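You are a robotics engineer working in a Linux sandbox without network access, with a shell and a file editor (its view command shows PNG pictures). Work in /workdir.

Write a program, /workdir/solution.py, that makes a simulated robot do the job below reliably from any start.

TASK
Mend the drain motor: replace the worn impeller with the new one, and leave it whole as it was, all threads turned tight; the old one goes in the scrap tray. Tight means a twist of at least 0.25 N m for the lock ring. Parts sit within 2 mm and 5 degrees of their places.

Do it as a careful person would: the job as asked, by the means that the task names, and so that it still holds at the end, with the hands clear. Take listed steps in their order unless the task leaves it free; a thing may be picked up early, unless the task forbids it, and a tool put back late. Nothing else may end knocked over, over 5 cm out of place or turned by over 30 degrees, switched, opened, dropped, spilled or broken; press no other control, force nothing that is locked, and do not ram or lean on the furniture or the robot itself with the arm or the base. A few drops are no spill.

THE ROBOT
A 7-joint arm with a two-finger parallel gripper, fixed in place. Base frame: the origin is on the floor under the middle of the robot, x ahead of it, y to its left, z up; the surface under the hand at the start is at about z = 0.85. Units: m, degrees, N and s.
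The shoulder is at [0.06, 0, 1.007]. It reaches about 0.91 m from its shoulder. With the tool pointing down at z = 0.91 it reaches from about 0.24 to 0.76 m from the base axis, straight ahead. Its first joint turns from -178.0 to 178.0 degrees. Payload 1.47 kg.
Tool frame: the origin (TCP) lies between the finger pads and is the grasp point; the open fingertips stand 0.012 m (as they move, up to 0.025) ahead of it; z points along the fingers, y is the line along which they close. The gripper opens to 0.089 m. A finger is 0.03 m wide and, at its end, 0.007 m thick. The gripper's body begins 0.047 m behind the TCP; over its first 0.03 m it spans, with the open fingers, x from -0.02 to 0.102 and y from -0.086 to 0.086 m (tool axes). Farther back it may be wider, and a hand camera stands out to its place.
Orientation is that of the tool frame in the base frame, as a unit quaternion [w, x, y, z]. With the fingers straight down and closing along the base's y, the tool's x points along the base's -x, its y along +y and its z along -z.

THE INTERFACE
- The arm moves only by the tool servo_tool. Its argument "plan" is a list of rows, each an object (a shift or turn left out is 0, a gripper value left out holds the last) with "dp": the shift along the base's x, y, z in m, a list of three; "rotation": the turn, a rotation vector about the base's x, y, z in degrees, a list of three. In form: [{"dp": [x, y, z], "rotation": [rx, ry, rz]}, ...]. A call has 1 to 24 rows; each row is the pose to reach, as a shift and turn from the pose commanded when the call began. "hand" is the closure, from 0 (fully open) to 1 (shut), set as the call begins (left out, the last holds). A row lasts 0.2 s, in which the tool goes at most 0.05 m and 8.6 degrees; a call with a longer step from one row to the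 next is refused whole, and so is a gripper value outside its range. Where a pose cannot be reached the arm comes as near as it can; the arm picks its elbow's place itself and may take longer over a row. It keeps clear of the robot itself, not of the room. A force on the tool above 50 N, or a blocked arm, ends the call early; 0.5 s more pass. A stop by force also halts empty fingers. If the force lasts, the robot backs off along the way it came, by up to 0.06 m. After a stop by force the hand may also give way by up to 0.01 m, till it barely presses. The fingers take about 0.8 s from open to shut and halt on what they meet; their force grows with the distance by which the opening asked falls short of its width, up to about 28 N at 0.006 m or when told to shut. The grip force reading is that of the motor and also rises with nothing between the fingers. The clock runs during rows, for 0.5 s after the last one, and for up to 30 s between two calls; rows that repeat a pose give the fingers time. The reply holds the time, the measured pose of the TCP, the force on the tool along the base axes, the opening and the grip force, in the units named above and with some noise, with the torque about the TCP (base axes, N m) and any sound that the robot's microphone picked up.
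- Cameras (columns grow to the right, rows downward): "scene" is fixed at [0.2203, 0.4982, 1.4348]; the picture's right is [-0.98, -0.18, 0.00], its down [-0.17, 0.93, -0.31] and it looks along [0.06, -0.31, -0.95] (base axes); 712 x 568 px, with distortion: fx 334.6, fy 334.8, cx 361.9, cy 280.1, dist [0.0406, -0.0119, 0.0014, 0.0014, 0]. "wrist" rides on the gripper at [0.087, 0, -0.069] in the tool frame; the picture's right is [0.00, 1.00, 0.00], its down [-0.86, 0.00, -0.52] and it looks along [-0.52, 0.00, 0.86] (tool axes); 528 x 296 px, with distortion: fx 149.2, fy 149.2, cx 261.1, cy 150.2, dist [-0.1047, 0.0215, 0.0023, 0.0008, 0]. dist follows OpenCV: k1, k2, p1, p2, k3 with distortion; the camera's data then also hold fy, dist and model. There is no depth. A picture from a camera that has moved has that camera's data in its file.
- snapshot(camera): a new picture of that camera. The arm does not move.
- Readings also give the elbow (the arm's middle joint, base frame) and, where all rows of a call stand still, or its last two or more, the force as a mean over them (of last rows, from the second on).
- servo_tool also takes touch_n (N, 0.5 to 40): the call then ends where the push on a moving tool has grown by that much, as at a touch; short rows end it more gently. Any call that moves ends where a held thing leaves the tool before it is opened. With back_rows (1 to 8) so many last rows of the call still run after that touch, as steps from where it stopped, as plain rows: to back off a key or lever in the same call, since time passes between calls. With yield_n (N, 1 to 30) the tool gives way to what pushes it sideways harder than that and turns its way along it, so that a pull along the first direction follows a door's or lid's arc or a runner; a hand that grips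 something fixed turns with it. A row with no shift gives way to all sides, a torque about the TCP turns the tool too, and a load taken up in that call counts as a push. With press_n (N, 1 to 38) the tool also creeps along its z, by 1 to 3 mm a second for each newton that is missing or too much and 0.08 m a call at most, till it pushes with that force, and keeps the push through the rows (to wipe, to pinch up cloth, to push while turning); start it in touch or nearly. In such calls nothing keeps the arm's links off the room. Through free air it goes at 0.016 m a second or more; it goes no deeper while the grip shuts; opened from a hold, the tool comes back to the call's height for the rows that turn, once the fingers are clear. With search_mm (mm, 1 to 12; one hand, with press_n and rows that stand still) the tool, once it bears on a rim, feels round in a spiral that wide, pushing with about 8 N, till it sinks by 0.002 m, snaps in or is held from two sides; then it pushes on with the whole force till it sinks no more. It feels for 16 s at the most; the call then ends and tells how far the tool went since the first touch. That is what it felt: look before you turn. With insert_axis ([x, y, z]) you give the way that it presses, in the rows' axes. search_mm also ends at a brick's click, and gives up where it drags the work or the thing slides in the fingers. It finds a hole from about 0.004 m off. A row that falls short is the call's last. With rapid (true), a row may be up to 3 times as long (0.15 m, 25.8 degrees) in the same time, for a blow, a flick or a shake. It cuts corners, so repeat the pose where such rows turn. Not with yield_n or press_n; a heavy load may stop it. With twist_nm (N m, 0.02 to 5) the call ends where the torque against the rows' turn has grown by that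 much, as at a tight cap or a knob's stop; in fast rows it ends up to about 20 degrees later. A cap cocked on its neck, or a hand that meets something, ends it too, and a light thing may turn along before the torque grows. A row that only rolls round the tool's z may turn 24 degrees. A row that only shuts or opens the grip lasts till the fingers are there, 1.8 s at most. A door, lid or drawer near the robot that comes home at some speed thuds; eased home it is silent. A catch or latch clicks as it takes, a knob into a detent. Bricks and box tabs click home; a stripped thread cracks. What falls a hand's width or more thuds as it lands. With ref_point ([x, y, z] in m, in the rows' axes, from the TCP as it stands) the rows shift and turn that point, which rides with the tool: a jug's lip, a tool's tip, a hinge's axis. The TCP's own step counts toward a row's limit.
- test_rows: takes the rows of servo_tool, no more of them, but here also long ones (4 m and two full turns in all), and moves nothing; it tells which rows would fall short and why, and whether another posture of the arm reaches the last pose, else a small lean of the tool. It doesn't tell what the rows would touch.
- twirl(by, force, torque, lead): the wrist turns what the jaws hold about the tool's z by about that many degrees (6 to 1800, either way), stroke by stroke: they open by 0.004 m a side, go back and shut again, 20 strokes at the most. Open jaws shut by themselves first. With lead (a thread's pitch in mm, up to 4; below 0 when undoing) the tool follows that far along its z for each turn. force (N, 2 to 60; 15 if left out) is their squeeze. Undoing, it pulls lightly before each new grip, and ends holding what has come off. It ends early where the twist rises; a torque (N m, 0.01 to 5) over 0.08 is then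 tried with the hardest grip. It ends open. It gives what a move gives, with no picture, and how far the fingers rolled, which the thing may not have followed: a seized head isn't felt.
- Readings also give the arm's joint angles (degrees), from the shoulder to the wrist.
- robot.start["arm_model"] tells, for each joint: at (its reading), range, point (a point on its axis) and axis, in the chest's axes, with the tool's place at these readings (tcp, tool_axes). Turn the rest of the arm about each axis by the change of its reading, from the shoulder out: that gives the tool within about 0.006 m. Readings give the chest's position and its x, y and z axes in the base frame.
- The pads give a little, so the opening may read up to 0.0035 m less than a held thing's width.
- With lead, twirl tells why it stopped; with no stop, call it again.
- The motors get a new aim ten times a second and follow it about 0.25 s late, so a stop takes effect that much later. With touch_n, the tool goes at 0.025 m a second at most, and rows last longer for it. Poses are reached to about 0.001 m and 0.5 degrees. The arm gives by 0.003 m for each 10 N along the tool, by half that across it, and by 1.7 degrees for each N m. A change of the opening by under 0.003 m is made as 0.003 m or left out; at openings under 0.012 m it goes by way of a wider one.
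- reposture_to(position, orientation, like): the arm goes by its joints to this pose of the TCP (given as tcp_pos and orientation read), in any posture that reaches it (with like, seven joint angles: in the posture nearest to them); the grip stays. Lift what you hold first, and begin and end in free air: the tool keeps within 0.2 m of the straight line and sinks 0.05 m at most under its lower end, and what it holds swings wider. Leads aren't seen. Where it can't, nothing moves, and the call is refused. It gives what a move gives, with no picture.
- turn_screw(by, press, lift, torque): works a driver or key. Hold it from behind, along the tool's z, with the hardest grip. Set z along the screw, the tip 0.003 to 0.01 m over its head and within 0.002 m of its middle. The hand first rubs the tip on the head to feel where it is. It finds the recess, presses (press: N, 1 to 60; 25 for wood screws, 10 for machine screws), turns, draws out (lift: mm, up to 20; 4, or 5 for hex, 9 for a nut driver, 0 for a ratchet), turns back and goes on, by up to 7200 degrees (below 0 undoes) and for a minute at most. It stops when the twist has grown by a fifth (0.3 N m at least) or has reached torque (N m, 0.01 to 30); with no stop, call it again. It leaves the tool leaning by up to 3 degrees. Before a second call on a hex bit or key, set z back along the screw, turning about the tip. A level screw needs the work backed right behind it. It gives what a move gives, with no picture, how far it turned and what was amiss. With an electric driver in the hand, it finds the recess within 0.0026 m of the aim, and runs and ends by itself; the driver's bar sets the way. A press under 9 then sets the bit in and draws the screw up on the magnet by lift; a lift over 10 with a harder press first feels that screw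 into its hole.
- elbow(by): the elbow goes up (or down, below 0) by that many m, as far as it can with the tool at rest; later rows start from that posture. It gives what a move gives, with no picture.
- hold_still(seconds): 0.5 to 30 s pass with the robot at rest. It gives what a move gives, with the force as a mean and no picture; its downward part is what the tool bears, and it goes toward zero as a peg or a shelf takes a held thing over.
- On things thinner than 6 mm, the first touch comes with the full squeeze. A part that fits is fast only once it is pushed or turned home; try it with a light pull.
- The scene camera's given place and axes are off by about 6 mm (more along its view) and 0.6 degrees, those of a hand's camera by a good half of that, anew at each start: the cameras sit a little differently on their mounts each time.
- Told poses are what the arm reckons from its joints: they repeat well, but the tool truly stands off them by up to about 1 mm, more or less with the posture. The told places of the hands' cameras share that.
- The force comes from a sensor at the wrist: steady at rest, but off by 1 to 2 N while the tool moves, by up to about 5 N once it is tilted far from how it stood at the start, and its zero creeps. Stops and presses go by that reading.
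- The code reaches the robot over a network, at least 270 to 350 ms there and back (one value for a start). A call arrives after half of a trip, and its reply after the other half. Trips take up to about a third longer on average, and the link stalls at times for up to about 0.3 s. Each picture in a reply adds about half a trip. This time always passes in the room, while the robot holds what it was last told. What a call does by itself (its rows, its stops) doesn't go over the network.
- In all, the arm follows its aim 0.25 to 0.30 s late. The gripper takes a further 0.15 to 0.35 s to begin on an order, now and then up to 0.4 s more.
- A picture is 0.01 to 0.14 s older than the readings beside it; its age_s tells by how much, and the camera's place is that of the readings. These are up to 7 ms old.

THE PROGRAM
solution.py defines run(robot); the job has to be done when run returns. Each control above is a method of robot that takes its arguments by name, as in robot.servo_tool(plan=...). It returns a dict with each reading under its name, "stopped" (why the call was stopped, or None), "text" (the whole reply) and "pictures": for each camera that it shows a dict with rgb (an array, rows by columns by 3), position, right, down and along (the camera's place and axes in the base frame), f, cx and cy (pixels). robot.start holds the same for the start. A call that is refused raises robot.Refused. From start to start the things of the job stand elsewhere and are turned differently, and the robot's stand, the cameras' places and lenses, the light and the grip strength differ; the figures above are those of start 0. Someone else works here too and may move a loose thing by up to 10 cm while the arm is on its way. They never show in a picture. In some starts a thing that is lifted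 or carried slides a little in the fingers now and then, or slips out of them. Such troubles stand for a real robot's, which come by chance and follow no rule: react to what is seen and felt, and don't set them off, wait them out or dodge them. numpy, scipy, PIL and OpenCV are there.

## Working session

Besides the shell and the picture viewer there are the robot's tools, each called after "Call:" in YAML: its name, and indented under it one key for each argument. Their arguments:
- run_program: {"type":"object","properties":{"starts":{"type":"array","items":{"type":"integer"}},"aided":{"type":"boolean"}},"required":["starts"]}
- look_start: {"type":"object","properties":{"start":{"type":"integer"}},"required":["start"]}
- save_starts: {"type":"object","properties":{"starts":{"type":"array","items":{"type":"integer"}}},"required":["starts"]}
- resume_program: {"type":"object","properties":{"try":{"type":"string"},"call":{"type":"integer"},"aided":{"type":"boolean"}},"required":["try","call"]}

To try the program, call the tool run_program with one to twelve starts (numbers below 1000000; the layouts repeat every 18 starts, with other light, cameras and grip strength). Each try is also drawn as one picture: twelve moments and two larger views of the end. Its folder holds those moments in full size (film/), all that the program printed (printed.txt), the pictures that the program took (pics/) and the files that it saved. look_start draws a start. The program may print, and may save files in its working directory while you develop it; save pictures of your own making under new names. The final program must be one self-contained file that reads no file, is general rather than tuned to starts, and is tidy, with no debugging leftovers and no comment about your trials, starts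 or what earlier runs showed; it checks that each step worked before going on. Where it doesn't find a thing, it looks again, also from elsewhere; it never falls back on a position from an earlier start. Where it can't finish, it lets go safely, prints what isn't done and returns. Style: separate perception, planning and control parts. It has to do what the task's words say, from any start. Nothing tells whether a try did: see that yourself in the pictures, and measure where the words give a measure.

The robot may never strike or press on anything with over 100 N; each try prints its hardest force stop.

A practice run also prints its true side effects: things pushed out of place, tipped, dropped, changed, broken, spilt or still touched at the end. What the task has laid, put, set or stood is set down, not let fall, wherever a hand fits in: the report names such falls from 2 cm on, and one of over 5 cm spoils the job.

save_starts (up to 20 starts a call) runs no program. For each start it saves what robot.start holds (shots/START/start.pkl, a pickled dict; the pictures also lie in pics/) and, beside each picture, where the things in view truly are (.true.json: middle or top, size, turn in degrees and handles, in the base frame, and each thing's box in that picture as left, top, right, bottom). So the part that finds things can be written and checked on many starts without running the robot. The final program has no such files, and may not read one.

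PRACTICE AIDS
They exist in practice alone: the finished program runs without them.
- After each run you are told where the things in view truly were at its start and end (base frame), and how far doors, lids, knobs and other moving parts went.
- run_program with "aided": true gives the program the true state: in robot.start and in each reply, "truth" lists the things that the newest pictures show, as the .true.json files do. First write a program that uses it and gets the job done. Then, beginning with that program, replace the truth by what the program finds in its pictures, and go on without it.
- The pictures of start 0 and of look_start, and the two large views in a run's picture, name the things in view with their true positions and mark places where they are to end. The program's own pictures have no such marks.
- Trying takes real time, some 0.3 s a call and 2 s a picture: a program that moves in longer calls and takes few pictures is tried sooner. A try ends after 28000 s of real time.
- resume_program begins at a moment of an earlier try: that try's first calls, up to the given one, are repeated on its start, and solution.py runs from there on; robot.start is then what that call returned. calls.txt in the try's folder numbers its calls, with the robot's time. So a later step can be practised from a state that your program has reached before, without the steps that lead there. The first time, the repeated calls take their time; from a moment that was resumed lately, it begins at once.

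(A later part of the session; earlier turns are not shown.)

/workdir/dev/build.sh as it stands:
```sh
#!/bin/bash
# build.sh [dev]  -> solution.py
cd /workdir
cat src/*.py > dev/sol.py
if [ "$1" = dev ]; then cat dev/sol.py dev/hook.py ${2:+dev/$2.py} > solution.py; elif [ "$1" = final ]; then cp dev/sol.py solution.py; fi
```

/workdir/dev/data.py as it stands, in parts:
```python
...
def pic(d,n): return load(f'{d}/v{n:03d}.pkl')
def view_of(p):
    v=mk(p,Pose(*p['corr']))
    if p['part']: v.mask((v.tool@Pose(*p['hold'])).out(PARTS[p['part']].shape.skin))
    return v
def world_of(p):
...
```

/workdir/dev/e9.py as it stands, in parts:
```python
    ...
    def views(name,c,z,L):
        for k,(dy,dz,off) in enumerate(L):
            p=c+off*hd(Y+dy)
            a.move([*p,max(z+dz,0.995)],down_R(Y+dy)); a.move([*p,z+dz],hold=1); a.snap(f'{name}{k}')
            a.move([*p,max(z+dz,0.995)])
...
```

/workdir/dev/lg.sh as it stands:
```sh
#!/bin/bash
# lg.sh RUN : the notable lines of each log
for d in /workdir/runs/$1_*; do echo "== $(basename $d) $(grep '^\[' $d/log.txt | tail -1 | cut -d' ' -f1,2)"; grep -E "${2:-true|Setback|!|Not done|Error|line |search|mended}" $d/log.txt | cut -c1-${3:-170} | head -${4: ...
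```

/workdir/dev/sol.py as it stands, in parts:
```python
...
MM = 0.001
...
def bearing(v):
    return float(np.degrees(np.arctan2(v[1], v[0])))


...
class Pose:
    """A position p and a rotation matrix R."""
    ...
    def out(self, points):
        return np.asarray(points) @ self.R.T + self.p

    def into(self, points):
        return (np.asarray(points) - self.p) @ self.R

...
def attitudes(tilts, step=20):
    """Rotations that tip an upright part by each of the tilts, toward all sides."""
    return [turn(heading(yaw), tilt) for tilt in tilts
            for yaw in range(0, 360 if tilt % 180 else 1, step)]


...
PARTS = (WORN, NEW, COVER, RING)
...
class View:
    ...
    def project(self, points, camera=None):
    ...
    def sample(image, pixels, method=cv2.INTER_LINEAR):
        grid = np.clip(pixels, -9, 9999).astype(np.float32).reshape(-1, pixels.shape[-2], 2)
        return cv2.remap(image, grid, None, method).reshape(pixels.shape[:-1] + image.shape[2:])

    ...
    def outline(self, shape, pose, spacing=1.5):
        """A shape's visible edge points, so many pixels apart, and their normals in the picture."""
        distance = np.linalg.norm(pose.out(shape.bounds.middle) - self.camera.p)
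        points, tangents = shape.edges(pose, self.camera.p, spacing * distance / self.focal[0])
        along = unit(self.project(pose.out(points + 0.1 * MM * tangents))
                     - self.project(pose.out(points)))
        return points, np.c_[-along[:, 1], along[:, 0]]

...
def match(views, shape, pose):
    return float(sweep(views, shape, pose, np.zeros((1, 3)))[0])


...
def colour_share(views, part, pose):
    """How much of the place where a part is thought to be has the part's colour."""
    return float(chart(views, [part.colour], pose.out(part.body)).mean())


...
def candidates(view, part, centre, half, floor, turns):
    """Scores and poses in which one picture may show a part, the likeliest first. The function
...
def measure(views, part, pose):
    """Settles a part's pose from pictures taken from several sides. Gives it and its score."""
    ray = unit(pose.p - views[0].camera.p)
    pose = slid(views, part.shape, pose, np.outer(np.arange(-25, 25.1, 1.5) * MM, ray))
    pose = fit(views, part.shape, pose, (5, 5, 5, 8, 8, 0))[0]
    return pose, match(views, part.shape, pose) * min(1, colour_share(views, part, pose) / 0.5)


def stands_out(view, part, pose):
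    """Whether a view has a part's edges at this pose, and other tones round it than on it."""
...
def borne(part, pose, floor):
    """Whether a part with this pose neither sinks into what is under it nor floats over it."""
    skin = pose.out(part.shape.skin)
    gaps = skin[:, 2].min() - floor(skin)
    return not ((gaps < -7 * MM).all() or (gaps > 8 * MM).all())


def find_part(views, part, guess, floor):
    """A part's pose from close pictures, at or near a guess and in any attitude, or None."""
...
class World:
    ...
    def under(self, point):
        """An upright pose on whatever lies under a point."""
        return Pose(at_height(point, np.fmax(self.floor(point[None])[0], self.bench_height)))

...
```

View /workdir/runs/031_start342/film.png

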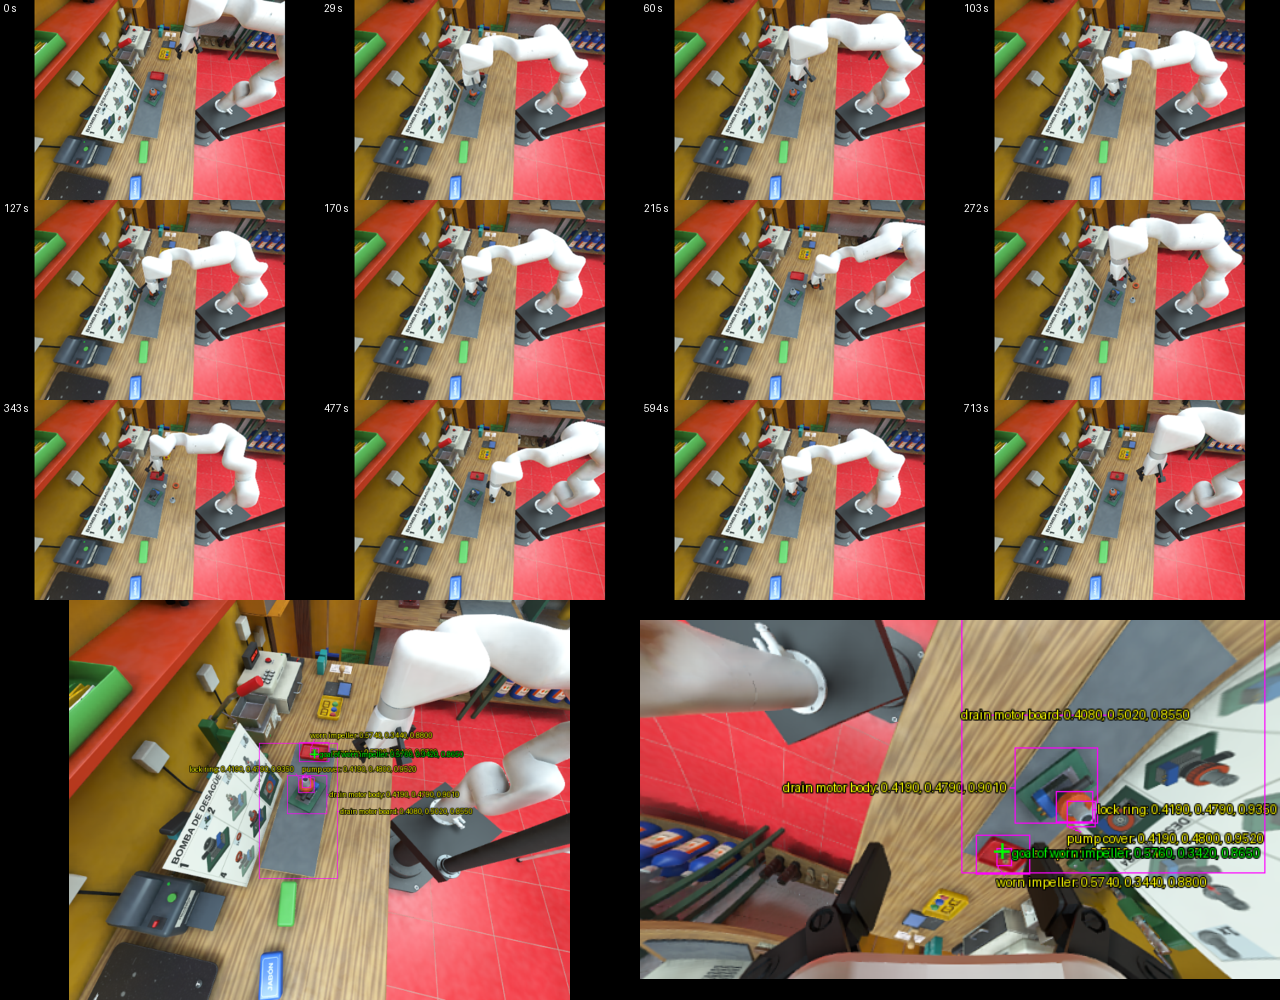

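```bash
cd /workdir && cat dev/data.py | head -60; cat runs/031_start342/log.txt | cut -c1-150 | head -70
```

```text
import sys,glob,re,os; sys.path.insert(0,'/workdir/dev')
from vis import *
PARTS={p.name:p for p in (RING,COVER,WORN,NEW)}
def pic(d,n): return load(f'{d}/v{n:03d}.pkl')
def view_of(p):
    v=mk(p,Pose(*p['corr']))
    if p['part']: v.mask((v.tool@Pose(*p['hold'])).out(PARTS[p['part']].shape.skin))
    return v
def world_of(p):
    T=p['truth']; b=T['drain motor board']; m=T['drain motor body']
    board=Pose([*b['centre'][:2],0.861],turn(UP,b['yaw']))
    if board.R[:,1]@board.p<0: board=Pose(board.p,board.R@turn(UP,180))
    w=World(board,Pose([*m['centre'][:2],0.861],turn(UP,m['yaw'])))
    if 'scrap tray' in T: t=T['scrap tray']; w.tray=Pose([*t['centre'][:2],0.861],turn(UP,t['yaw']))
    w.mounted=[]
    for n,q in PARTS.items():
        t=T.get(n)
        if t is None:
            if q is WORN: w.mounted.append(q)
            continue
        if p['part']==n: continue
        if level_gap(t['centre'],m['centre'])<0.004: w.mounted.append(q)
        else: w.loose[q]=Pose(np.array(t['centre'])-q.shape.bounds.middle)
    return w
def dirs(*runs): return sorted(d for r in runs for d in glob.glob(f'/workdir/runs/{r}_start*'))
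[3s v0] survey []  j[52, -18, 1, 109, 0, 89, -110]
[37s v7] calibrate [] drain mot [-0.5 -0.  -0.2] tilt 0/0 yaw -62.4 p [418.49 478.98 860.8 ] mount [ 0.24 -3.32  1.19] [-0.06 -0.    0.09] j[56, 25, -
   find_part new impeller score 0.78
[70s v13] locate ['new impeller'] new impel [-0.1 -0.2  0.3] tilt 0/0 j[52, 12, -12, 108, 3, 61, -67]
[82s v15] measure_motor [] drain mot [-0.5 -0.2 -0.2] tilt 0/0 yaw -63.4 p [418.55 478.81 860.8 ] j[48, 25, 7, 76, -3, 79, -153]
[205s v16] take ['lock ring']  j[47, 25, 8, 76, -4, 79, -154]
[218s v17] let_go []  j[36, -2, 1, 130, 0, 52, -123]
[230s v19] measure_motor [] drain mot [-0.7 -0.1 -0.2] tilt 0/0 yaw -61.8 p [418.34 478.89 860.8 ] j[54, 25, -1, 76, 0, 79, -66]
[248s v20] take ['pump cover']  j[50, 25, 3, 77, -1, 78, -105]
Setback: the pump cover slipped out of the fingers.
   find_part pump cover score 0.84
[280s v24] locate ['pump cover'] pump cove [-0.1  0.2  0.1] tilt 0/0 j[49, 0, 8, 124, 0, 56, -65]
[280s v24] recover ['']  j[49, 0, 8, 124, 0, 56, -65]
[302s v27] measure_motor [] drain mot [-0.5 -0.  -0.2] tilt 0/0 yaw -62.4 p [418.54 478.99 860.8 ] j[59, 25, -8, 80, 3, 75, -67]
[320s v28] take ['worn impeller']  j[54, 25, -1, 80, 0, 75, -115]
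[332s v29] let_go []  j[39, 31, -7, 80, 4, 69, -128]
   find_part worn impeller score 0.66
[343s v31] locate ['worn impeller'] worn impe [-0.9 -0.2  0.3] tilt 0/0 j[45, 31, -16, 80, 9, 69, -70]
   find_part new impeller score 0.81
[355s v33] locate ['new impeller'] new impel [-0.3 -0.4  0.3] tilt 0/0 j[47, 12, -6, 108, 1, 60, -156]
[371s v34] take ['new impeller']  j[47, 14, -6, 110, 2, 57, -124]
   true hold new impeller [-0.07 -0.38 -3.1 ] 0 v 35
Setback: the new impeller has slid in the fingers.
   true hold new impeller [-0.37 -0.27 -2.4 ] 0 v 36
[389s v36] let_go []  j[29, 40, -13, 70, 9, 72, -144]
[400s v37] recover ['']  j[52, 15, 2, 81, 0, 84, -140]
   find_part new impeller score 0.72
[417s v39] locate ['new impeller'] new impel [-0.1  0.   0.3] tilt 0/0 j[37, 42, -26, 69, 18, 73, -74]
[439s v40] take ['new impeller']  j[27, 40, -11, 71, 8, 69, -150]
[465s v43] measure_motor [] drain mot [-0.6 -0.  -0.2] tilt 0/0 yaw -62.3 p [418.37 478.96 860.8 ] j[61, 25, -10, 79, 4, 76, -68]
   sits new impeller True [-0.07  0.13 -0.58] 1.3 0.71
   find_part pump cover score 0.83
[474s v45] locate ['pump cover'] pump cove [-0.4 -0.2  0.1] tilt 0/0 j[62, -1, -6, 125, 0, 56, -155]
[490s v46] take ['pump cover']  j[59, 0, -3, 128, 0, 52, -104]
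[514s v49] measure_motor [] drain mot [-0.6  0.3 -0.2] tilt 0/0 yaw -62.0 p [418.45 479.33 860.8 ] j[47, 25, 9, 77, -3, 78, -153]
   sits pump cover True [ 0.11 -0.05 -0.37] 0.1 0.84
   find_part lock ring score 0.85
[524s v51] locate ['lock ring'] lock ring [-0.7  0.1  0.2] tilt 0/0 j[32, -3, 6, 129, 0, 53, -65]
[541s v52] take ['lock ring']  j[33, 0, 4, 132, 0, 48, -123]
   tighten 0.29 0.0544
   tighten 0.33 0.0544
   tighten 0.35 0.0544
   tighten 0.5 0.0544
[689s v55] measure_motor [] drain mot [-0.7  0.6 -0.2] tilt 0/0 yaw -62.0 p [418.27 479.64 860.8 ] j[51, 25, 3, 76, -1, 79, -64]
   sits lock ring True [-0.06 -0.18  0.46] 0.4 0.55
   find_part worn impeller score 0.66
[699s v57] locate ['worn impeller'] worn impe [-0.7 -0.2  0.3] tilt 0/0 j[26, 31, 10, 80, -6, 69, -152]
The drain motor is mended.
cpu 48.210435068
```

```bash
cd /workdir && cat > /tmp/c.py <<'E'
import sys; sys.path.insert(0,'/workdir/dev')
from data import *
d='/workdir/runs/031_start342'
tiles=[]
for n in (14,15,18,19,23,24,44,45,48,49):
    p=pic(d,n); v=view_of(p); c=np.array(p['truth']['pump cover']['centre'])
    px=v.project(c[None])[0]
    im=cv2.getRectSubPix(p['rgb'],(64,64),tuple(map(float,px)))
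    tiles.append(cv2.resize(im,None,fx=4,fy=4,interpolation=cv2.INTER_CUBIC))
im=np.vstack([np.hstack(tiles[:5]),np.hstack(tiles[5:])])
cv2.imwrite('/workdir/tmp/cover.png',im[...,::-1])
print(p['truth']['pump cover'])
E
python /tmp/c.py
```

```text
{'name': 'pump cover', 'centre': [0.419, 0.479, 0.952], 'size': [0.047, 0.047, 0.043], 'yaw': -106.0, 'tilt': 0, 'foot_top_z': [0.931, 0.974]}
```

View /workdir/tmp/cover.png

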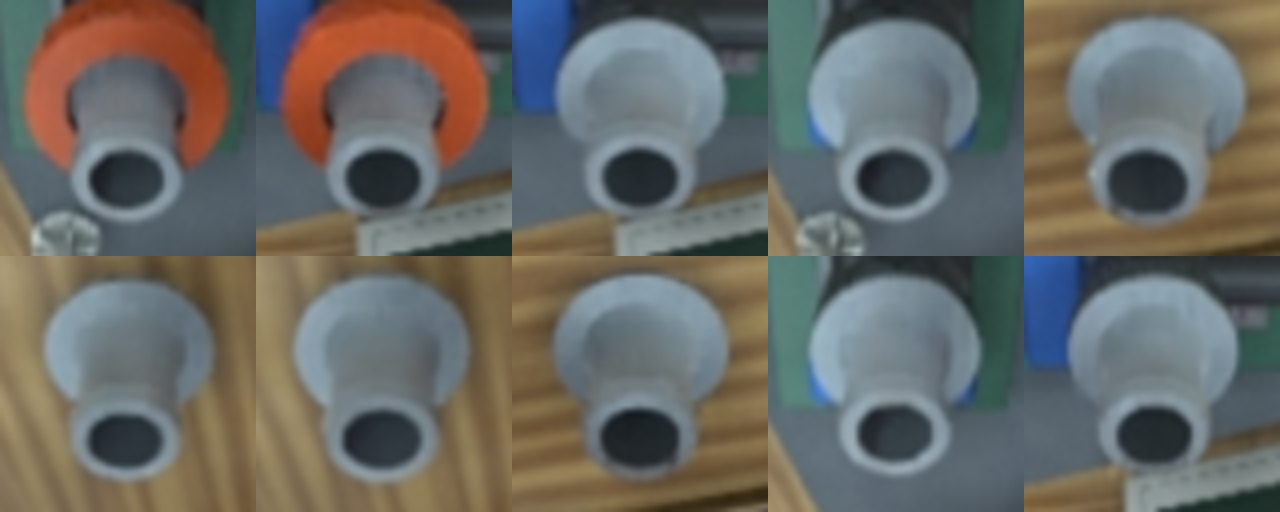

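```bash
cd /workdir && dev/build.sh dev drops && mkdir -p dev/src_backup_0525 && cp src/*.py dev/src_backup_0525/
```

```text
(no output)
```

Call:
run_program:
  starts: [361,364,367,370,373,376]
  aided: true

```text
start 361: the program ran to its end; ended at 978 s after 290 calls; force stops 0; side effects: dp cover on the floor; picture: runs/032_start361/film.png
truly, at the start (base frame, m): drain motor body middle [0.424, 0.233, 0.901], turned -44.0 degrees; new impeller middle [0.357, 0.333, 0.876], turned 161.0 degrees; pump cover middle [0.424, 0.233, 0.952], turned -44.0 degrees; lock ring middle [0.424, 0.233, 0.935], turned -44.0 degrees; scrap top [0.573, 0.124, 0.865], turned -45.0 degrees; leaflet middle [0.436, 0.507, 0.997], turned -45.0 degrees; laundry brush middle [0.127, 0.523, 0.871], turned -35.0 degrees; sealer arm middle [0.481, 0.586, 1.021], turned to -28.0 degrees (shut -28.0, open 0.0); drain motor board middle [0.408, 0.287, 0.855], turned -45.0 degrees
truly, at the end (base frame, m): drain motor body middle [0.424, 0.233, 0.901], turned -43.0 degrees; new impeller middle [0.357, 0.333, 0.876], turned 161.0 degrees; lock ring middle [0.423, 0.054, 0.858], turned 150.0 degrees; worn impeller middle [0.424, 0.233, 0.938], turned -43.0 degrees; scrap top [0.573, 0.124, 0.865], turned -45.0 degrees; drain motor board middle [0.408, 0.287, 0.855], turned -45.0 degrees; scrap tray middle [0.573, 0.124, 0.872], turned -45.0 degrees; leaflet middle [0.436, 0.507, 0.997], turned -45.0 degrees; button press lever middle [0.703, 0.348, 1.142], turned to -0.0 degrees (shut 0.0, open 45.0); press ram middle [0.686, 0.375, 0.998], slid to -0.0 (shut 0.0, open 0.052); sealer arm middle [0.481, 0.586, 1.021], turned to -28.0 degrees (shut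 -28.0, open 0.0)
truly, parts that move: sealer arm turns from -28 (shut) to 0 (open) degrees: -28 at the start, -28 to -28 on the way, -28 at the end; button press lever turns from 0 (shut) to 45 (open) degrees: -0 at the start, -0 to -0 on the way, -0 at the end; press ram slides from 0 (shut) to 52 (open) mm: -0 at the start, -0 to -0 on the way, -0 at the end; ultrasonic timer turns from 0 (shut) to 270 (open) degrees: 0 at the start, 0 to 0 on the way, 0 at the end; print key slides from 0 (shut) to 3 (open) mm: -0 at the start, -0 to -0 on the way, -0 at the end; printer switch turns from 0 (shut) to 50 (open) degrees: -0 at the start, -0 to -0 on the way, -0 at the end; laundry scale tare button slides from 0 (shut) to 2 (open) mm: -0 at the start, -0 to -0 on the way, -0 at the end
Not done: take the pump cover off; put the worn impeller in the tray; fit the new impeller; fit the pump cover; fit and tighten the lock ring; check that the worn impeller is still in the tray; move t

start 364: the program ran to its end; ended at 1757 s after 546 calls; force stops 0; side effects: none; picture: runs/032_start364/film.png
truly, at the start (base frame, m): drain motor body middle [0.4, 0.369, 0.901], turned -53.0 degrees; new impeller middle [0.512, 0.133, 0.876], turned -90.0 degrees; pump cover middle [0.4, 0.369, 0.952], turned -53.0 degrees; lock ring middle [0.4, 0.369, 0.935], turned -53.0 degrees; worn impeller middle [0.4, 0.369, 0.938], turned -53.0 degrees; scrap top [0.612, 0.258, 0.865], turned -39.0 degrees; laundry brush middle [0.162, 0.559, 0.871], turned -35.0 degrees; laundry soap bar middle [0.042, 0.679, 0.867], turned -30.0 degrees; leaflet middle [0.471, 0.542, 0.997], turned -45.0 degrees
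truly, at the end (base frame, m): drain motor body middle [0.401, 0.37, 0.901], turned -53.0 degrees; new impeller middle [0.401, 0.37, 0.938], turned -113.0 degrees; pump cover middle [0.4, 0.37, 0.952], turned -157.0 degrees; lock ring middle [0.401, 0.37, 0.935], turned 7.0 degrees; worn impeller middle [0.597, 0.244, 0.878], turned 39.0 degrees; scrap top [0.613, 0.258, 0.865], turned -39.0 degrees; drain motor board middle [0.444, 0.326, 0.855], turned -43.0 degrees; leaflet middle [0.471, 0.542, 0.997], turned -45.0 degrees; scrap tray middle [0.613, 0.258, 0.872], turned -39.0 degrees; laundry brush middle [0.162, 0.559, 0.871], turned -35.0 degrees; sealer arm middle [0.516, 0.621, 1.021], turned to -28.0 degrees (shut -28.0, open 0.0); button press lever middle [0.738, 0.383, 1.142], turned to -0.0 degrees (shut 0.0, open 45.0); press ram middle [0.721, 0.41, 0.998], slid to -0.0 (shut 0.0, open 0.052)
truly, parts that move: sealer arm turns from -28 (shut) to 0 (open) degrees: -28 at the start, -28 to -28 on the way, -28 at the end; button press lever turns from 0 (shut) to 45 (open) degrees: -0 at the start, -0 to -0 on the way, -0 at the end; press ram slides from 0 (shut) to 52 (open) mm: -0 at the start, -0 to -0 on the way, -0 at the end; print key slides from 0 (shut) to 3 (open) mm: -0 at the start, -0 to -0 on the way, -0 at the end; ultrasonic timer turns from 0 (shut) to 270 (open) degrees: 0 at the start, 0 to 0 on the way, 0 at the end; printer switch turns from 0 (shut) to 50 (open) degrees: -0 at the start, -0 to -0 on the way, -0 at the end; laundry scale tare button slides from 0 (shut) to 2 (open) mm: -0 at the start, -0 to -0 on the way, -0 at the end
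The drain motor is mended.

start 367: the program ran to its end; ended at 802 s after 321 calls; force stops 0; side effects: none; picture: runs/032_start367/film.png
truly, at the start (base frame, m): drain motor body middle [0.319, 0.45, 0.901], turned -35.0 degrees; new impeller middle [0.367, 0.27, 0.876], turned -3.0 degrees; pump cover middle [0.319, 0.45, 0.952], turned -35.0 degrees; lock ring middle [0.319, 0.45, 0.935], turned -35.0 degrees; scrap top [0.48, 0.217, 0.865], turned 144.0 degrees; scrap tray middle [0.48, 0.217, 0.872], turned 144.0 degrees; button blank middle [0.7, 0.021, 0.859], turned -45.0 degrees; drain motor board middle [0.358, 0.386, 0.855], turned -46.0 degrees
truly, at the end (base frame, m): drain motor body middle [0.319, 0.451, 0.901], turned -35.0 degrees; pump cover middle [0.319, 0.451, 0.952], turned -67.0 degrees; lock ring middle [0.319, 0.451, 0.935], turned -3.0 degrees; worn impeller middle [0.482, 0.216, 0.88], turned -39.0 degrees; scrap top [0.48, 0.217, 0.865], turned 144.0 degrees; drain motor board middle [0.358, 0.386, 0.855], turned -46.0 degrees; leaflet middle [0.4, 0.613, 0.997], turned -45.0 degrees; scrap tray middle [0.48, 0.217, 0.872], turned 144.0 degrees; laundry brush middle [0.092, 0.629, 0.871], turned -35.0 degrees; button press lever middle [0.668, 0.454, 1.142], turned to -0.0 degrees (shut 0.0, open 45.0)
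truly, parts that move: button press lever turns from 0 (shut) to 45 (open) degrees: -0 at the start, -0 to -0 on the way, -0 at the end; press ram slides from 0 (shut) to 52 (open) mm: -0 at the start, -0 to -0 on the way, -0 at the end; ultrasonic timer turns from 0 (shut) to 270 (open) degrees: 0 at the start, 0 to 0 on the way, 0 at the end
The drain motor is mended.

start 370: the program ran to its end; ended at 804 s after 327 calls; force stops 0; side effects: none; picture: runs/032_start370/film.png
truly, at the start (base frame, m): drain motor body middle [0.306, 0.512, 0.901], turned -48.0 degrees; new impeller middle [0.373, 0.338, 0.876], turned -41.0 degrees; pump cover middle [0.306, 0.512, 0.952], turned -48.0 degrees; lock ring middle [0.306, 0.512, 0.935], turned -48.0 degrees; worn impeller middle [0.306, 0.512, 0.938], turned -48.0 degrees; scrap top [0.536, 0.303, 0.865], turned -46.0 degrees; laundry brush middle [0.092, 0.7, 0.871], turned -35.0 degrees; leaflet middle [0.4, 0.684, 0.997], turned -45.0 degrees; drain motor board middle [0.374, 0.469, 0.855], turned -46.0 degrees; sealer arm middle [0.445, 0.763, 1.021], turned to -28.0 degrees (shut -28.0, open 0.0); sealer heat dial middle [0.481, 0.68, 0.886], turned to 0.0 degrees (shut 0.0, open 240.0)
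truly, at the end (base frame, m): drain motor body middle [0.306, 0.512, 0.901], turned -48.0 degrees; new impeller middle [0.305, 0.512, 0.938], turned -48.0 degrees; pump cover middle [0.306, 0.513, 0.952], turned -48.0 degrees; lock ring middle [0.306, 0.512, 0.935], turned 35.0 degrees; worn impeller middle [0.536, 0.302, 0.88], turned -50.0 degrees; scrap top [0.536, 0.303, 0.865], turned -46.0 degrees; drain motor board middle [0.374, 0.469, 0.855], turned -46.0 degrees; scrap tray middle [0.536, 0.303, 0.872], turned -46.0 degrees; leaflet middle [0.4, 0.684, 0.997], turned -45.0 degrees
truly, parts that move: sealer arm turns from -28 (shut) to 0 (open) degrees: -28 at the start, -28 to -28 on the way, -28 at the end; sealer heat dial turns from 0 (shut) to 240 (open) degrees: 0 at the start, 0 to 0 on the way, 0 at the end; press ram slides from 0 (shut) to 52 (open) mm: -0 at the start, -0 to -0 on the way, -0 at the end; button press lever turns from 0 (shut) to 45 (open) degrees: -0 at the start, -0 to -0 on the way, -0 at the end; ultrasonic timer turns from 0 (shut) to 270 (open) degrees: 0 at the start, 0 to 0 on the way, 0 at the end; till key 1 slides from 0 (shut) to 3 (open) mm: -0 at the start, -0 to -0 on the way, -0 at the end
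The drain motor is mended.

start 373: the program ran to its end; ended at 1460 s after 390 calls; force stops 0; side effects: none; picture: runs/032_start373/film.png
truly, at the start (base frame, m): drain motor body middle [0.456, 0.459, 0.901], turned -67.0 degrees; new impeller middle [0.633, 0.357, 0.876], turned 107.0 degrees; pump cover middle [0.456, 0.459, 0.952], turned -67.0 degrees; lock ring middle [0.456, 0.459, 0.935], turned -67.0 degrees; scrap top [0.65, 0.267, 0.865], turned -45.0 degrees
truly, at the end (base frame, m): drain motor body middle [0.456, 0.459, 0.901], turned -67.0 degrees; new impeller middle [0.633, 0.357, 0.876], turned 107.0 degrees; pump cover middle [0.417, 0.415, 0.884], turned -71.0 degrees; lock ring middle [0.432, 0.267, 0.858], turned 131.0 degrees; worn impeller middle [0.456, 0.459, 0.938], turned -67.0 degrees; scrap top [0.65, 0.267, 0.865], turned -45.0 degrees; drain motor board middle [0.487, 0.433, 0.855], turned -45.0 degrees; scrap tray middle [0.65, 0.267, 0.872], turned -45.0 degrees; leaflet middle [0.506, 0.648, 0.997], turned -45.0 degrees
truly, parts that move: sealer arm turns from -28 (shut) to 0 (open) degrees: -28 at the start, -28 to -28 on the way, -28 at the end; press ram slides from 0 (shut) to 52 (open) mm: -0 at the start, -0 to -0 on the way, -0 at the end; button press lever turns from 0 (shut) to 45 (open) degrees: -0 at the start, -0 to -0 on the way, -0 at the end; print key slides from 0 (shut) to 3 (open) mm: -0 at the start, -0 to -0 on the way, -0 at the end; ultrasonic timer turns from 0 (shut) to 270 (open) degrees: 0 at the start, 0 to 0 on the way, 0 at the end
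Not done: take the pump cover off; put the worn impeller in the tray; fit the new impeller; fit the pump cover; fit and tighten the lock ring; check that the worn impeller is still in the tray; move t

start 376: the program ran to its end; ended at 1050 s after 436 calls; force stops 0; side effects: none; picture: runs/032_start376/film.png
truly, at the start (base frame, m): drain motor body middle [0.399, 0.344, 0.901], turned -49.0 degrees; new impeller middle [0.526, 0.219, 0.876], turned 27.0 degrees; pump cover middle [0.399, 0.344, 0.952], turned -49.0 degrees; lock ring middle [0.399, 0.344, 0.935], turned -49.0 degrees; scrap top [0.612, 0.155, 0.865], turned -41.0 degrees; scrap tray middle [0.612, 0.155, 0.872], turned -41.0 degrees
truly, at the end (base frame, m): drain motor body middle [0.399, 0.344, 0.901], turned -49.0 degrees; pump cover middle [0.399, 0.344, 0.952], turned -94.0 degrees; lock ring middle [0.496, 0.451, 0.858], turned -162.0 degrees; worn impeller middle [0.613, 0.154, 0.88], turned -41.0 degrees; scrap top [0.612, 0.155, 0.865], turned -41.0 degrees; drain motor board middle [0.436, 0.307, 0.855], turned -41.0 degrees; leaflet middle [0.507, 0.577, 0.997], turned -45.0 degrees; scrap tray middle [0.612, 0.155, 0.872], turned -41.0 degrees; laundry brush middle [0.198, 0.594, 0.871], turned -35.0 degrees
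truly, parts that move: press ram slides from 0 (shut) to 52 (open) mm: -0 at the start, -0 to -0 on the way, -0 at the end; ultrasonic timer turns from 0 (shut) to 270 (open) degrees: 0 at the start, 0 to 0 on the way, 0 at the end; printer switch turns from 0 (shut) to 50 (open) degrees: -0 at the start, -0 to -0 on the way, -0 at the end; button press lever turns from 0 (shut) to 45 (open) degrees: -0 at the start, -0 to -0 on the way, -0 at the end; print key slides from 0 (shut) to 3 (open) mm: -0 at the start, -0 to -0 on the way, -0 at the end
Not done: fit and tighten the lock ring; check that the worn impeller is still in the tray; move the hand clear.
```

```bash
cd /workdir && dev/lg.sh 032 'true mov|Setback|!|Not done|Error|line |search|push_out' 150 32
```

```text
== 032_start361 [963s v88]
   ! heard: thud, thud
   ! drop pump cover [-0.06 -0.08  0.07]
Setback: the pump cover slipped out of the fingers.
Setback: the pump cover is not to be seen.
Setback: the pump cover is not to be seen.
Setback: the pump cover is not to be seen.
Setback: the pump cover is not to be seen.
Setback: the pump cover is not to be seen.
Setback: the pump cover is not to be seen.
Setback: the pump cover is not to be seen.
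Not done: take the pump cover off; put the worn impeller in the tray; fit the new impeller; fit the pump cover; fit and tighten the lock ring; check t
== 032_start364 [1742s v148]
   ! drop worn impeller [ 0.07 -0.04  0.09]
Setback: the worn impeller slipped out of the fingers.
   true moved worn impeller [129. -86. -64.] tilt 115 v 26
   ! drop pump cover [ 0.02 -0.05  0.11]
Setback: the pump cover slipped out of the fingers.
   true moved pump cover [98. 21.  8.] tilt 107 v 49
Setback: the pump cover is not to be seen.
Setback: the pump cover is not to be seen.
Setback: the pump cover is not to be seen.
Setback: the pump cover is not to be seen.
Setback: the pump cover is not to be seen.
== 032_start367 [786s v69]
   ! drop lock ring [-0.05 -0.12  0.09]
Setback: the lock ring slipped out of the fingers.
   ! drop pump cover [-0.13 -0.12  0.01]
Setback: the pump cover slipped out of the fingers.
   ! drop worn impeller [ 0.13 -0.23  0.07]
Setback: the worn impeller slipped out of the fingers.
   true moved worn impeller [ 126. -216.  -40.] tilt 0 v 33
== 032_start370 [787s v66]
   ! heard: thud
   ! drop lock ring [ 0.08 -0.06  0.1 ]
Setback: the lock ring slipped out of the fingers.
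   ! drop new impeller [-0.  -0.   0.1]
Setback: the new impeller slipped out of the fingers.
   true moved lock ring [  5. -82.   0.] tilt 0 v 56
== 032_start373 [1440s v136]
   ! heard: thud
   ! drop pump cover [-0.08 -0.08  0.07]
Setback: the pump cover slipped out of the fingers.
Setback: the pump cover is not to be seen.
Setback: the pump cover is not to be seen.
Setback: the pump cover is not to be seen.
Setback: the pump cover is not to be seen.
Setback: the pump cover is not to be seen.
Setback: the pump cover is not to be seen.
Setback: the pump cover is not to be seen.
Not done: take the pump cover off; put the worn impeller in the tray; fit the new impeller; fit the pump cover; fit and tighten the lock ring; check t
== 032_start376 [1041s v123]
   ! drop pump cover [-0.   -0.    0.12]
Setback: the pump cover slipped out of the fingers.
   ! heard: thud
   ! drop pump cover [ 0.01 -0.12  0.08]
Setback: the pump cover slipped out of the fingers.
   ! drop lock ring [0.04 0.01 0.13]
Setback: the lock ring slipped out of the fingers.
   true moved lock ring [205.  11. -11.] tilt 0 v 59
Setback: the lock ring is not to be seen.
Setback: the lock ring is not to be seen.
Setback: the lock ring is not to be seen.
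Setback: the lock ring is not to be seen.
Setback: the lock ring is not to be seen.
Setback: the lock ring is not to be seen.
Setback: the lock ring is not to be seen.
Not done: fit and tighten the lock ring; check that the worn impeller is still in the tray; move the hand clear.
```

```bash
cd /workdir && sed -n 8,40p runs/032_start373/log.txt | cut -c1-140; cat > /tmp/c.py <<'E'
import sys; sys.path.insert(0,'/workdir/dev')
from data import *
d='/workdir/runs/'+sys.argv[1]; name=sys.argv[2]; ns=list(map(int,sys.argv[3:]))
last=sorted(glob.glob(d+'/v*.pkl'))[-1]
tiles=[]
for n in ns:
    p=pic(d,n); v=view_of(p); t=p['truth'][name]; c=np.array(t['centre'])
    px=v.project(c[None])[0]
    im=cv2.getRectSubPix(p['rgb'],(106,106),tuple(map(float,px)))
    im=cv2.resize(im,None,fx=3,fy=3,interpolation=cv2.INTER_CUBIC); cv2.putText(im,str(n),(4,16),0,0.6,(255,255,0),2)
    tiles.append(im)
print(t, world_of(p).motor.into(c), world_of(p).board.into(c))
while len(tiles)%4: tiles.append(0*im)
im=np.vstack([np.hstack(tiles[k:k+4]) for k in range(0,len(tiles),4)])
cv2.imwrite('/workdir/tmp/crop.png',im[...,::-1])
E
python /tmp/c.py 032_start373 'pump cover' 22 23 24 25 26 27 28 29 30 31 32 33
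```

```text
[267s v23] measure_motor [] drain mot [0.2 0.3 0.9] tilt 0/0 yaw -67.5 p [456.19 459.29 861.9 ] j[56, 27, -10, 73, 5, 80, -68]
[286s v24] take ['pump cover']  j[51, 27, -3, 74, 2, 79, -114]
   ! heard: thud
   ! drop pump cover [-0.08 -0.08  0.07]
Setback: the pump cover slipped out of the fingers.
   find_part None
   find_part None
   find_part None
   find_part None
   find_part None
[467s v42] locate ['pump cover'] pump cove None j[74, 15, -1, 81, 0, 84, -70]
[467s v42] recover ['']  j[74, 15, -1, 81, 0, 84, -70]
Setback: the pump cover is not to be seen.
[486s v43] recover ['']  j[50, 15, -1, 81, 0, 84, -140]
   find_part None
   find_part None
   find_part None
   find_part None
[624s v57] locate ['pump cover'] pump cove None j[77, 15, -5, 81, 1, 84, -71]
[624s v57] take ['pump cover']  j[77, 15, -5, 81, 1, 84, -71]
Setback: the pump cover is not to be seen.
[644s v58] recover ['']  j[49, 15, 0, 81, 0, 84, -140]
   find_part None
   find_part None
   find_part None
   find_part None
[782s v72] locate ['pump cover'] pump cove None j[77, 15, -5, 81, 1, 84, -71]
[782s v72] take ['pump cover']  j[77, 15, -5, 81, 1, 84, -71]
Setback: the pump cover is not to be seen.
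[802s v73] recover ['']  j[50, 15, -1, 81, 0, 84, -140]
   find_part None
   find_part None
   find_part None
{'name': 'pump cover', 'centre': [0.417, 0.415, 0.884], 'size': [0.047, 0.047, 0.043], 'yaw': -71.0, 'tilt': 89, 'foot_top_z': [0.854, 0.915]} [ 0.03 -0.05  0.02] [-0.04 -0.06  0.02]
```

View /workdir/tmp/crop.png

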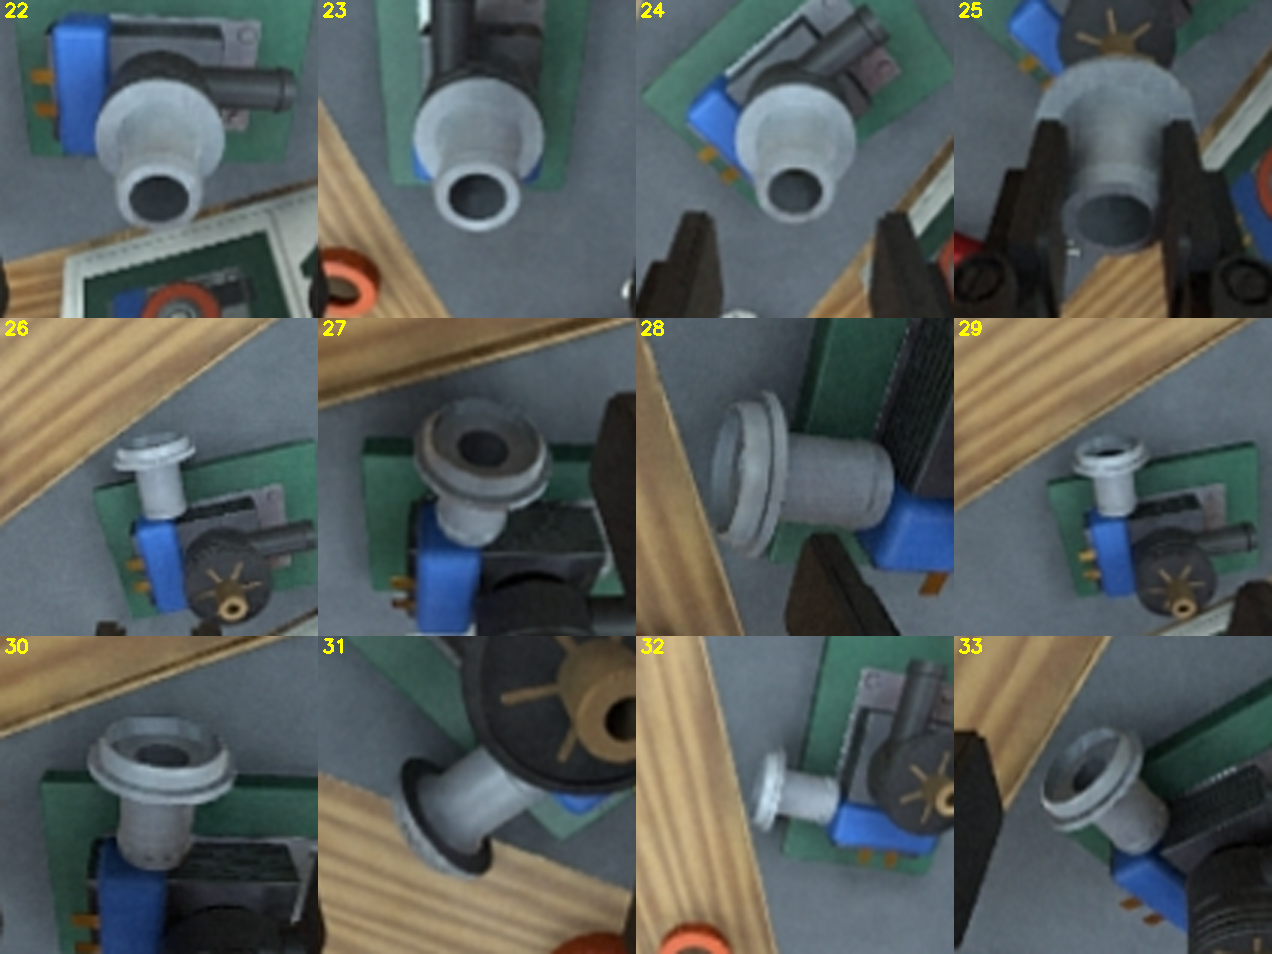

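```bash
cd /workdir && cat dev/vis.py | head -50; cat > /tmp/f.py <<'E'
import sys,time; sys.path.insert(0,'/workdir/dev')
from data import *
import sol
d='/workdir/runs/'+sys.argv[1]; part=PARTS[sys.argv[2]]; ns=list(map(int,sys.argv[3:]))
ps=[pic(d,n) for n in ns]; w=world_of(ps[-1]); views=[view_of(p) for p in ps]
t=ps[-1]['truth'][part.name]; c=np.array(t['centre'])
# brute force: best pose at the true centre
best=[]
for R in attitudes((t['tilt'],),step=10):
    pose=Pose(c-R@part.shape.bounds.middle,R); best.append((match(views,part.shape,pose),pose))
pose=max(best,key=lambda e:e[0])[1]
m,s=measure(views,part,pose)
print('true-ish',m.out(part.shape.bounds.middle)-c,m.tilt,'score',s,'match',[round(match([v],part.shape,m),2) for v in views],'colour',[round(colour_share([v],part,m),2) for v in views],'stands',[stands_out(v,part,m) for v in views],'borne',borne(part,m,w.floor))
for v in views:
    print(np.median(v.sample(v.tones,v.project(m.out(part.body))),axis=0))
r=find_part(views,part,w.under(c),w.floor); print('found',r and (r.out(part.shape.bounds.middle)-c,r.tilt))
tiles=[]
for p,v in zip(ps,views):
    px=v.project(c[None])[0]; im=cv2.resize(cv2.getRectSubPix(p['rgb'],(106,106),tuple(map(float,px))),None,fx=5,fy=5,interpolation=cv2.INTER_CUBIC)
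    pts,_=v.outline(part.shape,m)
    for q in (v.project(m.out(pts))-px+52.5+0.5)*5-0.5: cv2.circle(im,tuple(map(int,q)),1,(255,0,0),-1)
    tiles.append(im)
cv2.imwrite('/workdir/tmp/crop.png',np.hstack(tiles)[...,::-1])
E
python /tmp/f.py 032_start373 'pump cover' 30 31;python /tmp/f.py 032_start373 'pump cover' 33 34; python /tmp/f.py 032_start373 'pump cover' 27 28
```

```text
import sys; sys.path.insert(0,'/workdir/dev')
from tools import *
from sol import *
import time
np.set_printoptions(precision=2,suppress=True,linewidth=170)
AL=unit([-0.5172,0,0.8558]); NOM=Pose([0.087,0,-0.069],np.array([[0,1,0],np.cross(AL,[0,1,0]),AL]).T)
def mk(p,corr=None):
    C=np.array([p['right'],p['down'],p['along']]).T
    tool=Pose(p['tcp'],C@NOM.R.T); cam=tool@NOM
    if corr is not None: cam=cam@corr
    v=View(p,cam); v.tool=tool
    for b in hand_boxes(p['width']): v.mask(tool.out(b.skin(0.01)))
    return v
def over(v,items,P,half=0.04,n=380,dots=True):
    P=np.asarray(P,float); e=v.camera.p; a=unit(P-e); r=np.cross(a,UP)
    if np.linalg.norm(r)<0.15: r=-v.camera.R[:,0]+a*(a@v.camera.R[:,0])
    r=unit(r); d=np.cross(a,r); t=np.linspace(-half,half,n); X,Y=np.meshgrid(t,t)
    uv=v.project(P+X[...,None]*r+Y[...,None]*d)
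    im=v.sample(v.rgb,uv,cv2.INTER_CUBIC)*(0.6+0.4*v.sample(v.clear,uv))[...,None]
    im=np.clip(im*170/np.percentile(v.rgb,90),0,255).astype(np.uint8)[...,::-1].copy()
    D=np.linalg.norm(P-e)
    for sh,pose in items:
        pts,_=v.outline(sh,pose,2.0); w=pose.out(pts)-e; w=w/(w@a)[:,None]*D
        for x,y in zip(w@r,w@d): cv2.circle(im,(int((x/half+1)/2*(n-1)*8),int((y/half+1)/2*(n-1)*8)),8,(0,255,255),-1,cv2.LINE_AA,3)
    return im
def tpose(t):
    return Pose([*t['centre'][:2],t['foot_top_z'][0]],turn(UP,t['yaw']))
true-ish [0. 0. 0.] 89.7907060539839 score 0.5722798677885178 match [0.73, 0.44] colour [0.7, 0.64] stands [np.False_, np.True_] borne True
[-0.12  0.04 -0.43]
[-0.13  0.06 -0.29]
found None
true-ish [0. 0. 0.] 89.88812675005596 score 0.6607329435748268 match [0.73, 0.6] colour [0.54, 0.45] stands [np.False_, np.True_] borne True
[-0.08 -0.   -0.47]
[-0.11  0.04 -0.55]
found (array([0., 0., 0.]), 89.37707236831953)
true-ish [0. 0. 0.] 89.62719258594775 score 0.6661797546608613 match [0.65, 0.72] colour [0.14, 0.82] stands [np.True_, np.True_] borne True
[-0.07  0.   -0.88]
[-0.1   0.01 -0.28]
found None
```

View /workdir/tmp/crop.png

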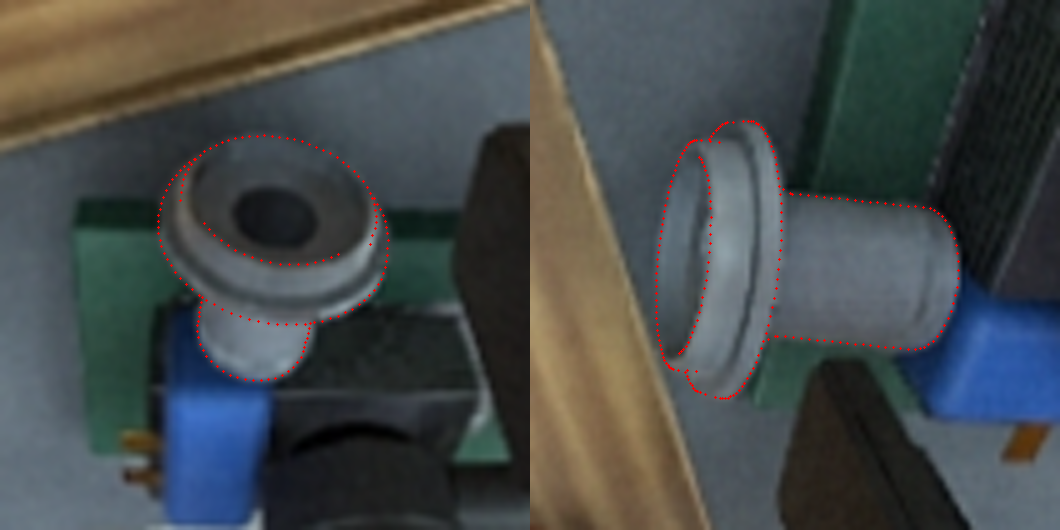

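```bash
cd /workdir && for d in runs/0[12]*_start* runs/03*_start*; do f=$d/log.txt; [ -f $f ] || f=$d/printed.txt; if ! grep -q '! drop\|! tip\|! move\|! shift' $f 2>/dev/null; then echo "$(basename $d) slips=$(grep -c 'slipped out' $f) slid=$(grep -c 'has slid' $f) $(grep -o 'the [a-z ]* slipped' $f | tr '\n' ';') $(grep -c mended $f)"; fi; done | awk '{n++} /slips=[1-9]|slid=[1-9]/{print} END{print n}'; cat dev/bench.py | head -70
```

```text
019_start23 slips=0 slid=1  1
026_start15 slips=0 slid=1  1
028_start11 slips=1 slid=0 the worn impeller slipped; 1
029_start307 slips=0 slid=2  1
029_start310 slips=0 slid=1  1
031_start342 slips=1 slid=1 the pump cover slipped; 1
67
from data import *
import multiprocessing as mp, time, collections, pickle
cv2.setNumThreads(1)
def cases():
    out=[]
    for d in dirs(*[f'{k:03d}' for k in range(17,60)]):
        if not os.path.exists(d+'/log.txt'): continue
        for l in open(d+'/log.txt'):
            m=re.match(r"\[\d+s v(\d+)\] locate \['([a-z ]+)'\] .{9} \[.*\] tilt",l)
            if m: out.append((d,int(m[1]),m[2]))
    return out
def one(a):
    k,(d,n,name),r=a
    part=PARTS[name]; ps=[pic(d,n-1),pic(d,n)]; t=ps[1]['truth'][name]
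    try: w=world_of(ps[1])
    except KeyError: return None
    views=[view_of(p) for p in ps]
    rng=np.random.default_rng(k*7+int(r*1000))
    g=w.under(np.array(t['centre'])+r*heading(rng.uniform(0,360)))
    t0=time.process_time(); pose=find_part(views,part,g,w.floor); t0=time.process_time()-t0
    if pose is None: return name,t['tilt']>5,'none',f'{d[-12:]} v{n} r{r} truetilt {t["tilt"]}',t0
    e=(pose.out(part.shape.bounds.middle)-t['centre'])/MM
    ok=np.linalg.norm(e)<4 and abs(pose.tilt-t['tilt'])<(3.5 if t['tilt']<1 else 9)
    return name,t['tilt']>5,'ok' if ok else 'wrong',f'{d[-12:]} v{n} r{r} e {e.round(1)} tilt {pose.tilt:.0f}/{t["tilt"]} s {measure(views,part,pose)[1]:.2f}',t0
if __name__=='__main__':
    cs=cases(); step=int(sys.argv[1]); rs=[float(x) for x in sys.argv[2:]]
    jobs=[(k,c,rs[(k//step)%len(rs)]) for k,c in enumerate(cs) if k%step==0]
    print(len(cs),len(jobs))
    C=collections.Counter(); T=[]
    with mp.Pool(2) as P:
        for r in P.imap(one,jobs):
            if r:
                C[r[:3]]+=1; T.append(r[4])
                if r[2]!='ok': print(r[0],r[2],r[3],flush=True)
    for k in sorted(C): print(k,C[k])
    print('cpu',np.mean(T),max(T))
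```

```bash
cd /workdir && cat > /tmp/g.py <<'E'
import sys,time; sys.path.insert(0,'/workdir/dev')
from data import *
import sol
d='/workdir/runs/'+sys.argv[1]; part=PARTS[sys.argv[2]]; ns=list(map(int,sys.argv[3:]))
ps=[pic(d,n) for n in ns]; w=world_of(ps[-1]); views=[view_of(p) for p in ps]
t=ps[-1]['truth'][part.name]; c=np.array(t['centre']); mid=part.shape.bounds.middle
turns = attitudes((0, 30, 58, 87, 112, 140, 180), step=24)
for k,v in enumerate(views):
    print('view',ns[k],'tcp-c',((v.tool.p-c)/MM).round())
    for s,o in candidates(v,part,c,0.04,w.floor,turns)[:8]:
        m,sc=measure(views[k:]+views[:k],part,o)
        print('  ',round(s,2),((o.out(mid)-c)/MM).round(),round(o.tilt),round(bearing(o.axis)),'->',((m.out(mid)-c)/MM).round(),round(m.tilt),round(bearing(m.axis)),round(sc,2))
E
python /tmp/g.py 032_start373 'pump cover' 27 28; python /tmp/g.py 032_start373 'pump cover' 33 34
```

```text
view 27 tcp-c [-36. -31.  43.]
   0.41 [ 2.  0. -2.] 0 0 -> [ 10.   3. -11.] 3 -134 0.2
   0.35 [ 2. -2.  1.] 87 6 -> [ 3. -2. -2.] 88 4 0.34
   0.35 [-2. -4.  5.] 30 -66 -> [ 1. -1.  1.] 28 -75 0.13
   0.31 [0. 2. 1.] 87 30 -> [ 3.  2. -3.] 85 29 0.37
   0.3 [-18.  -6.   5.] 30 -162 -> [-12.  -3.  -1.] 29 -167 0.18
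   0.3 [ 0. -2.  5.] 30 -42 -> [-10. -10.  18.] 31 -45 0.14
   0.29 [-2. -5. -4.] 112 -90 -> [-2. -6. -4.] 114 -91 0.23
   0.28 [-2. -2. -3.] 112 -114 -> [ 4.  1. -9.] 115 -114 0.16
view 28 tcp-c [-36. -31.  43.]
   0.51 [1. 1. 5.] 58 30 -> [1. 3. 4.] 62 33 0.3
   0.49 [ 3. -1.  1.] 87 30 -> [ 2. -1.  1.] 89 27 0.42
   0.47 [-3.  1.  5.] 30 78 -> [-3.  2.  6.] 29 75 0.19
   0.46 [0. 1. 5.] 58 54 -> [ 6. -5. -7.] 57 49 0.28
   0.44 [0. 0. 1.] 87 6 -> [ 2. -1. -0.] 85 8 0.36
   0.42 [16. -9.  5.] 112 -18 -> [17. -9.  5.] 110 -17 0.13
   0.39 [ 0. -3. -3.] 112 6 -> [ 1. -0. -1.] 107 11 0.31
   0.38 [-4.  3.  5.] 30 54 -> [-6.  4.  7.] 30 54 0.15
view 33 tcp-c [-49.  30.  61.]
   0.44 [-2. -2.  5.] 30 54 -> [-1. -2.  3.] 33 57 0.28
   0.4 [-2.  0.  5.] 30 78 -> [ 5. -1. -4.] 36 74 0.38
   0.37 [-44.  34.  -3.] 112 -18 -> [-40.  32. -12.] 116 -18 0.14
   0.37 [-18.  -7.   5.] 30 174 -> [ -3. -15. -12.] 27 159 0.25
   0.36 [ 4. -8.  1.] 87 6 -> [ 1. -6.  3.] 88 8 0.35
   0.34 [-18.  -5.   5.] 30 150 -> [ -8. -11. -10.] 26 154 0.23
   0.34 [-4.  2.  5.] 30 102 -> [ 3. -1. -2.] 35 96 0.31
   0.34 [30.  0. 40.] 87 78 -> [31.  0. 40.] 86 78 0.19
view 34 tcp-c [-49.  30.  61.]
   0.46 [  4. -18.  -2.] 0 0 -> [  4. -20.  -3.] 4 -118 0.21
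   0.46 [2. 3. 5.] 30 102 -> [ 2. -1. -2.] 34 98 0.3
   0.45 [16. -5. 13.] 30 6 -> [16. -4. 15.] 31 4 0.22
   0.42 [16. -5. 13.] 30 6 -> [16. -4. 15.] 31 5 0.22
   0.42 [ 0. -2.  1.] 87 30 -> [-1.  0.  2.] 83 25 0.44
   0.42 [9. 0. 5.] 112 -66 -> [ 8. -6. -7.] 115 -61 0.2
   0.42 [-40.  48.   5.] 30 6 -> [-46.  39. -16.] 25 -3 0.13
   0.42 [  0. -14.   5.] 30 -114 -> [  3. -22.  -7.] 26 -108 0.21
```

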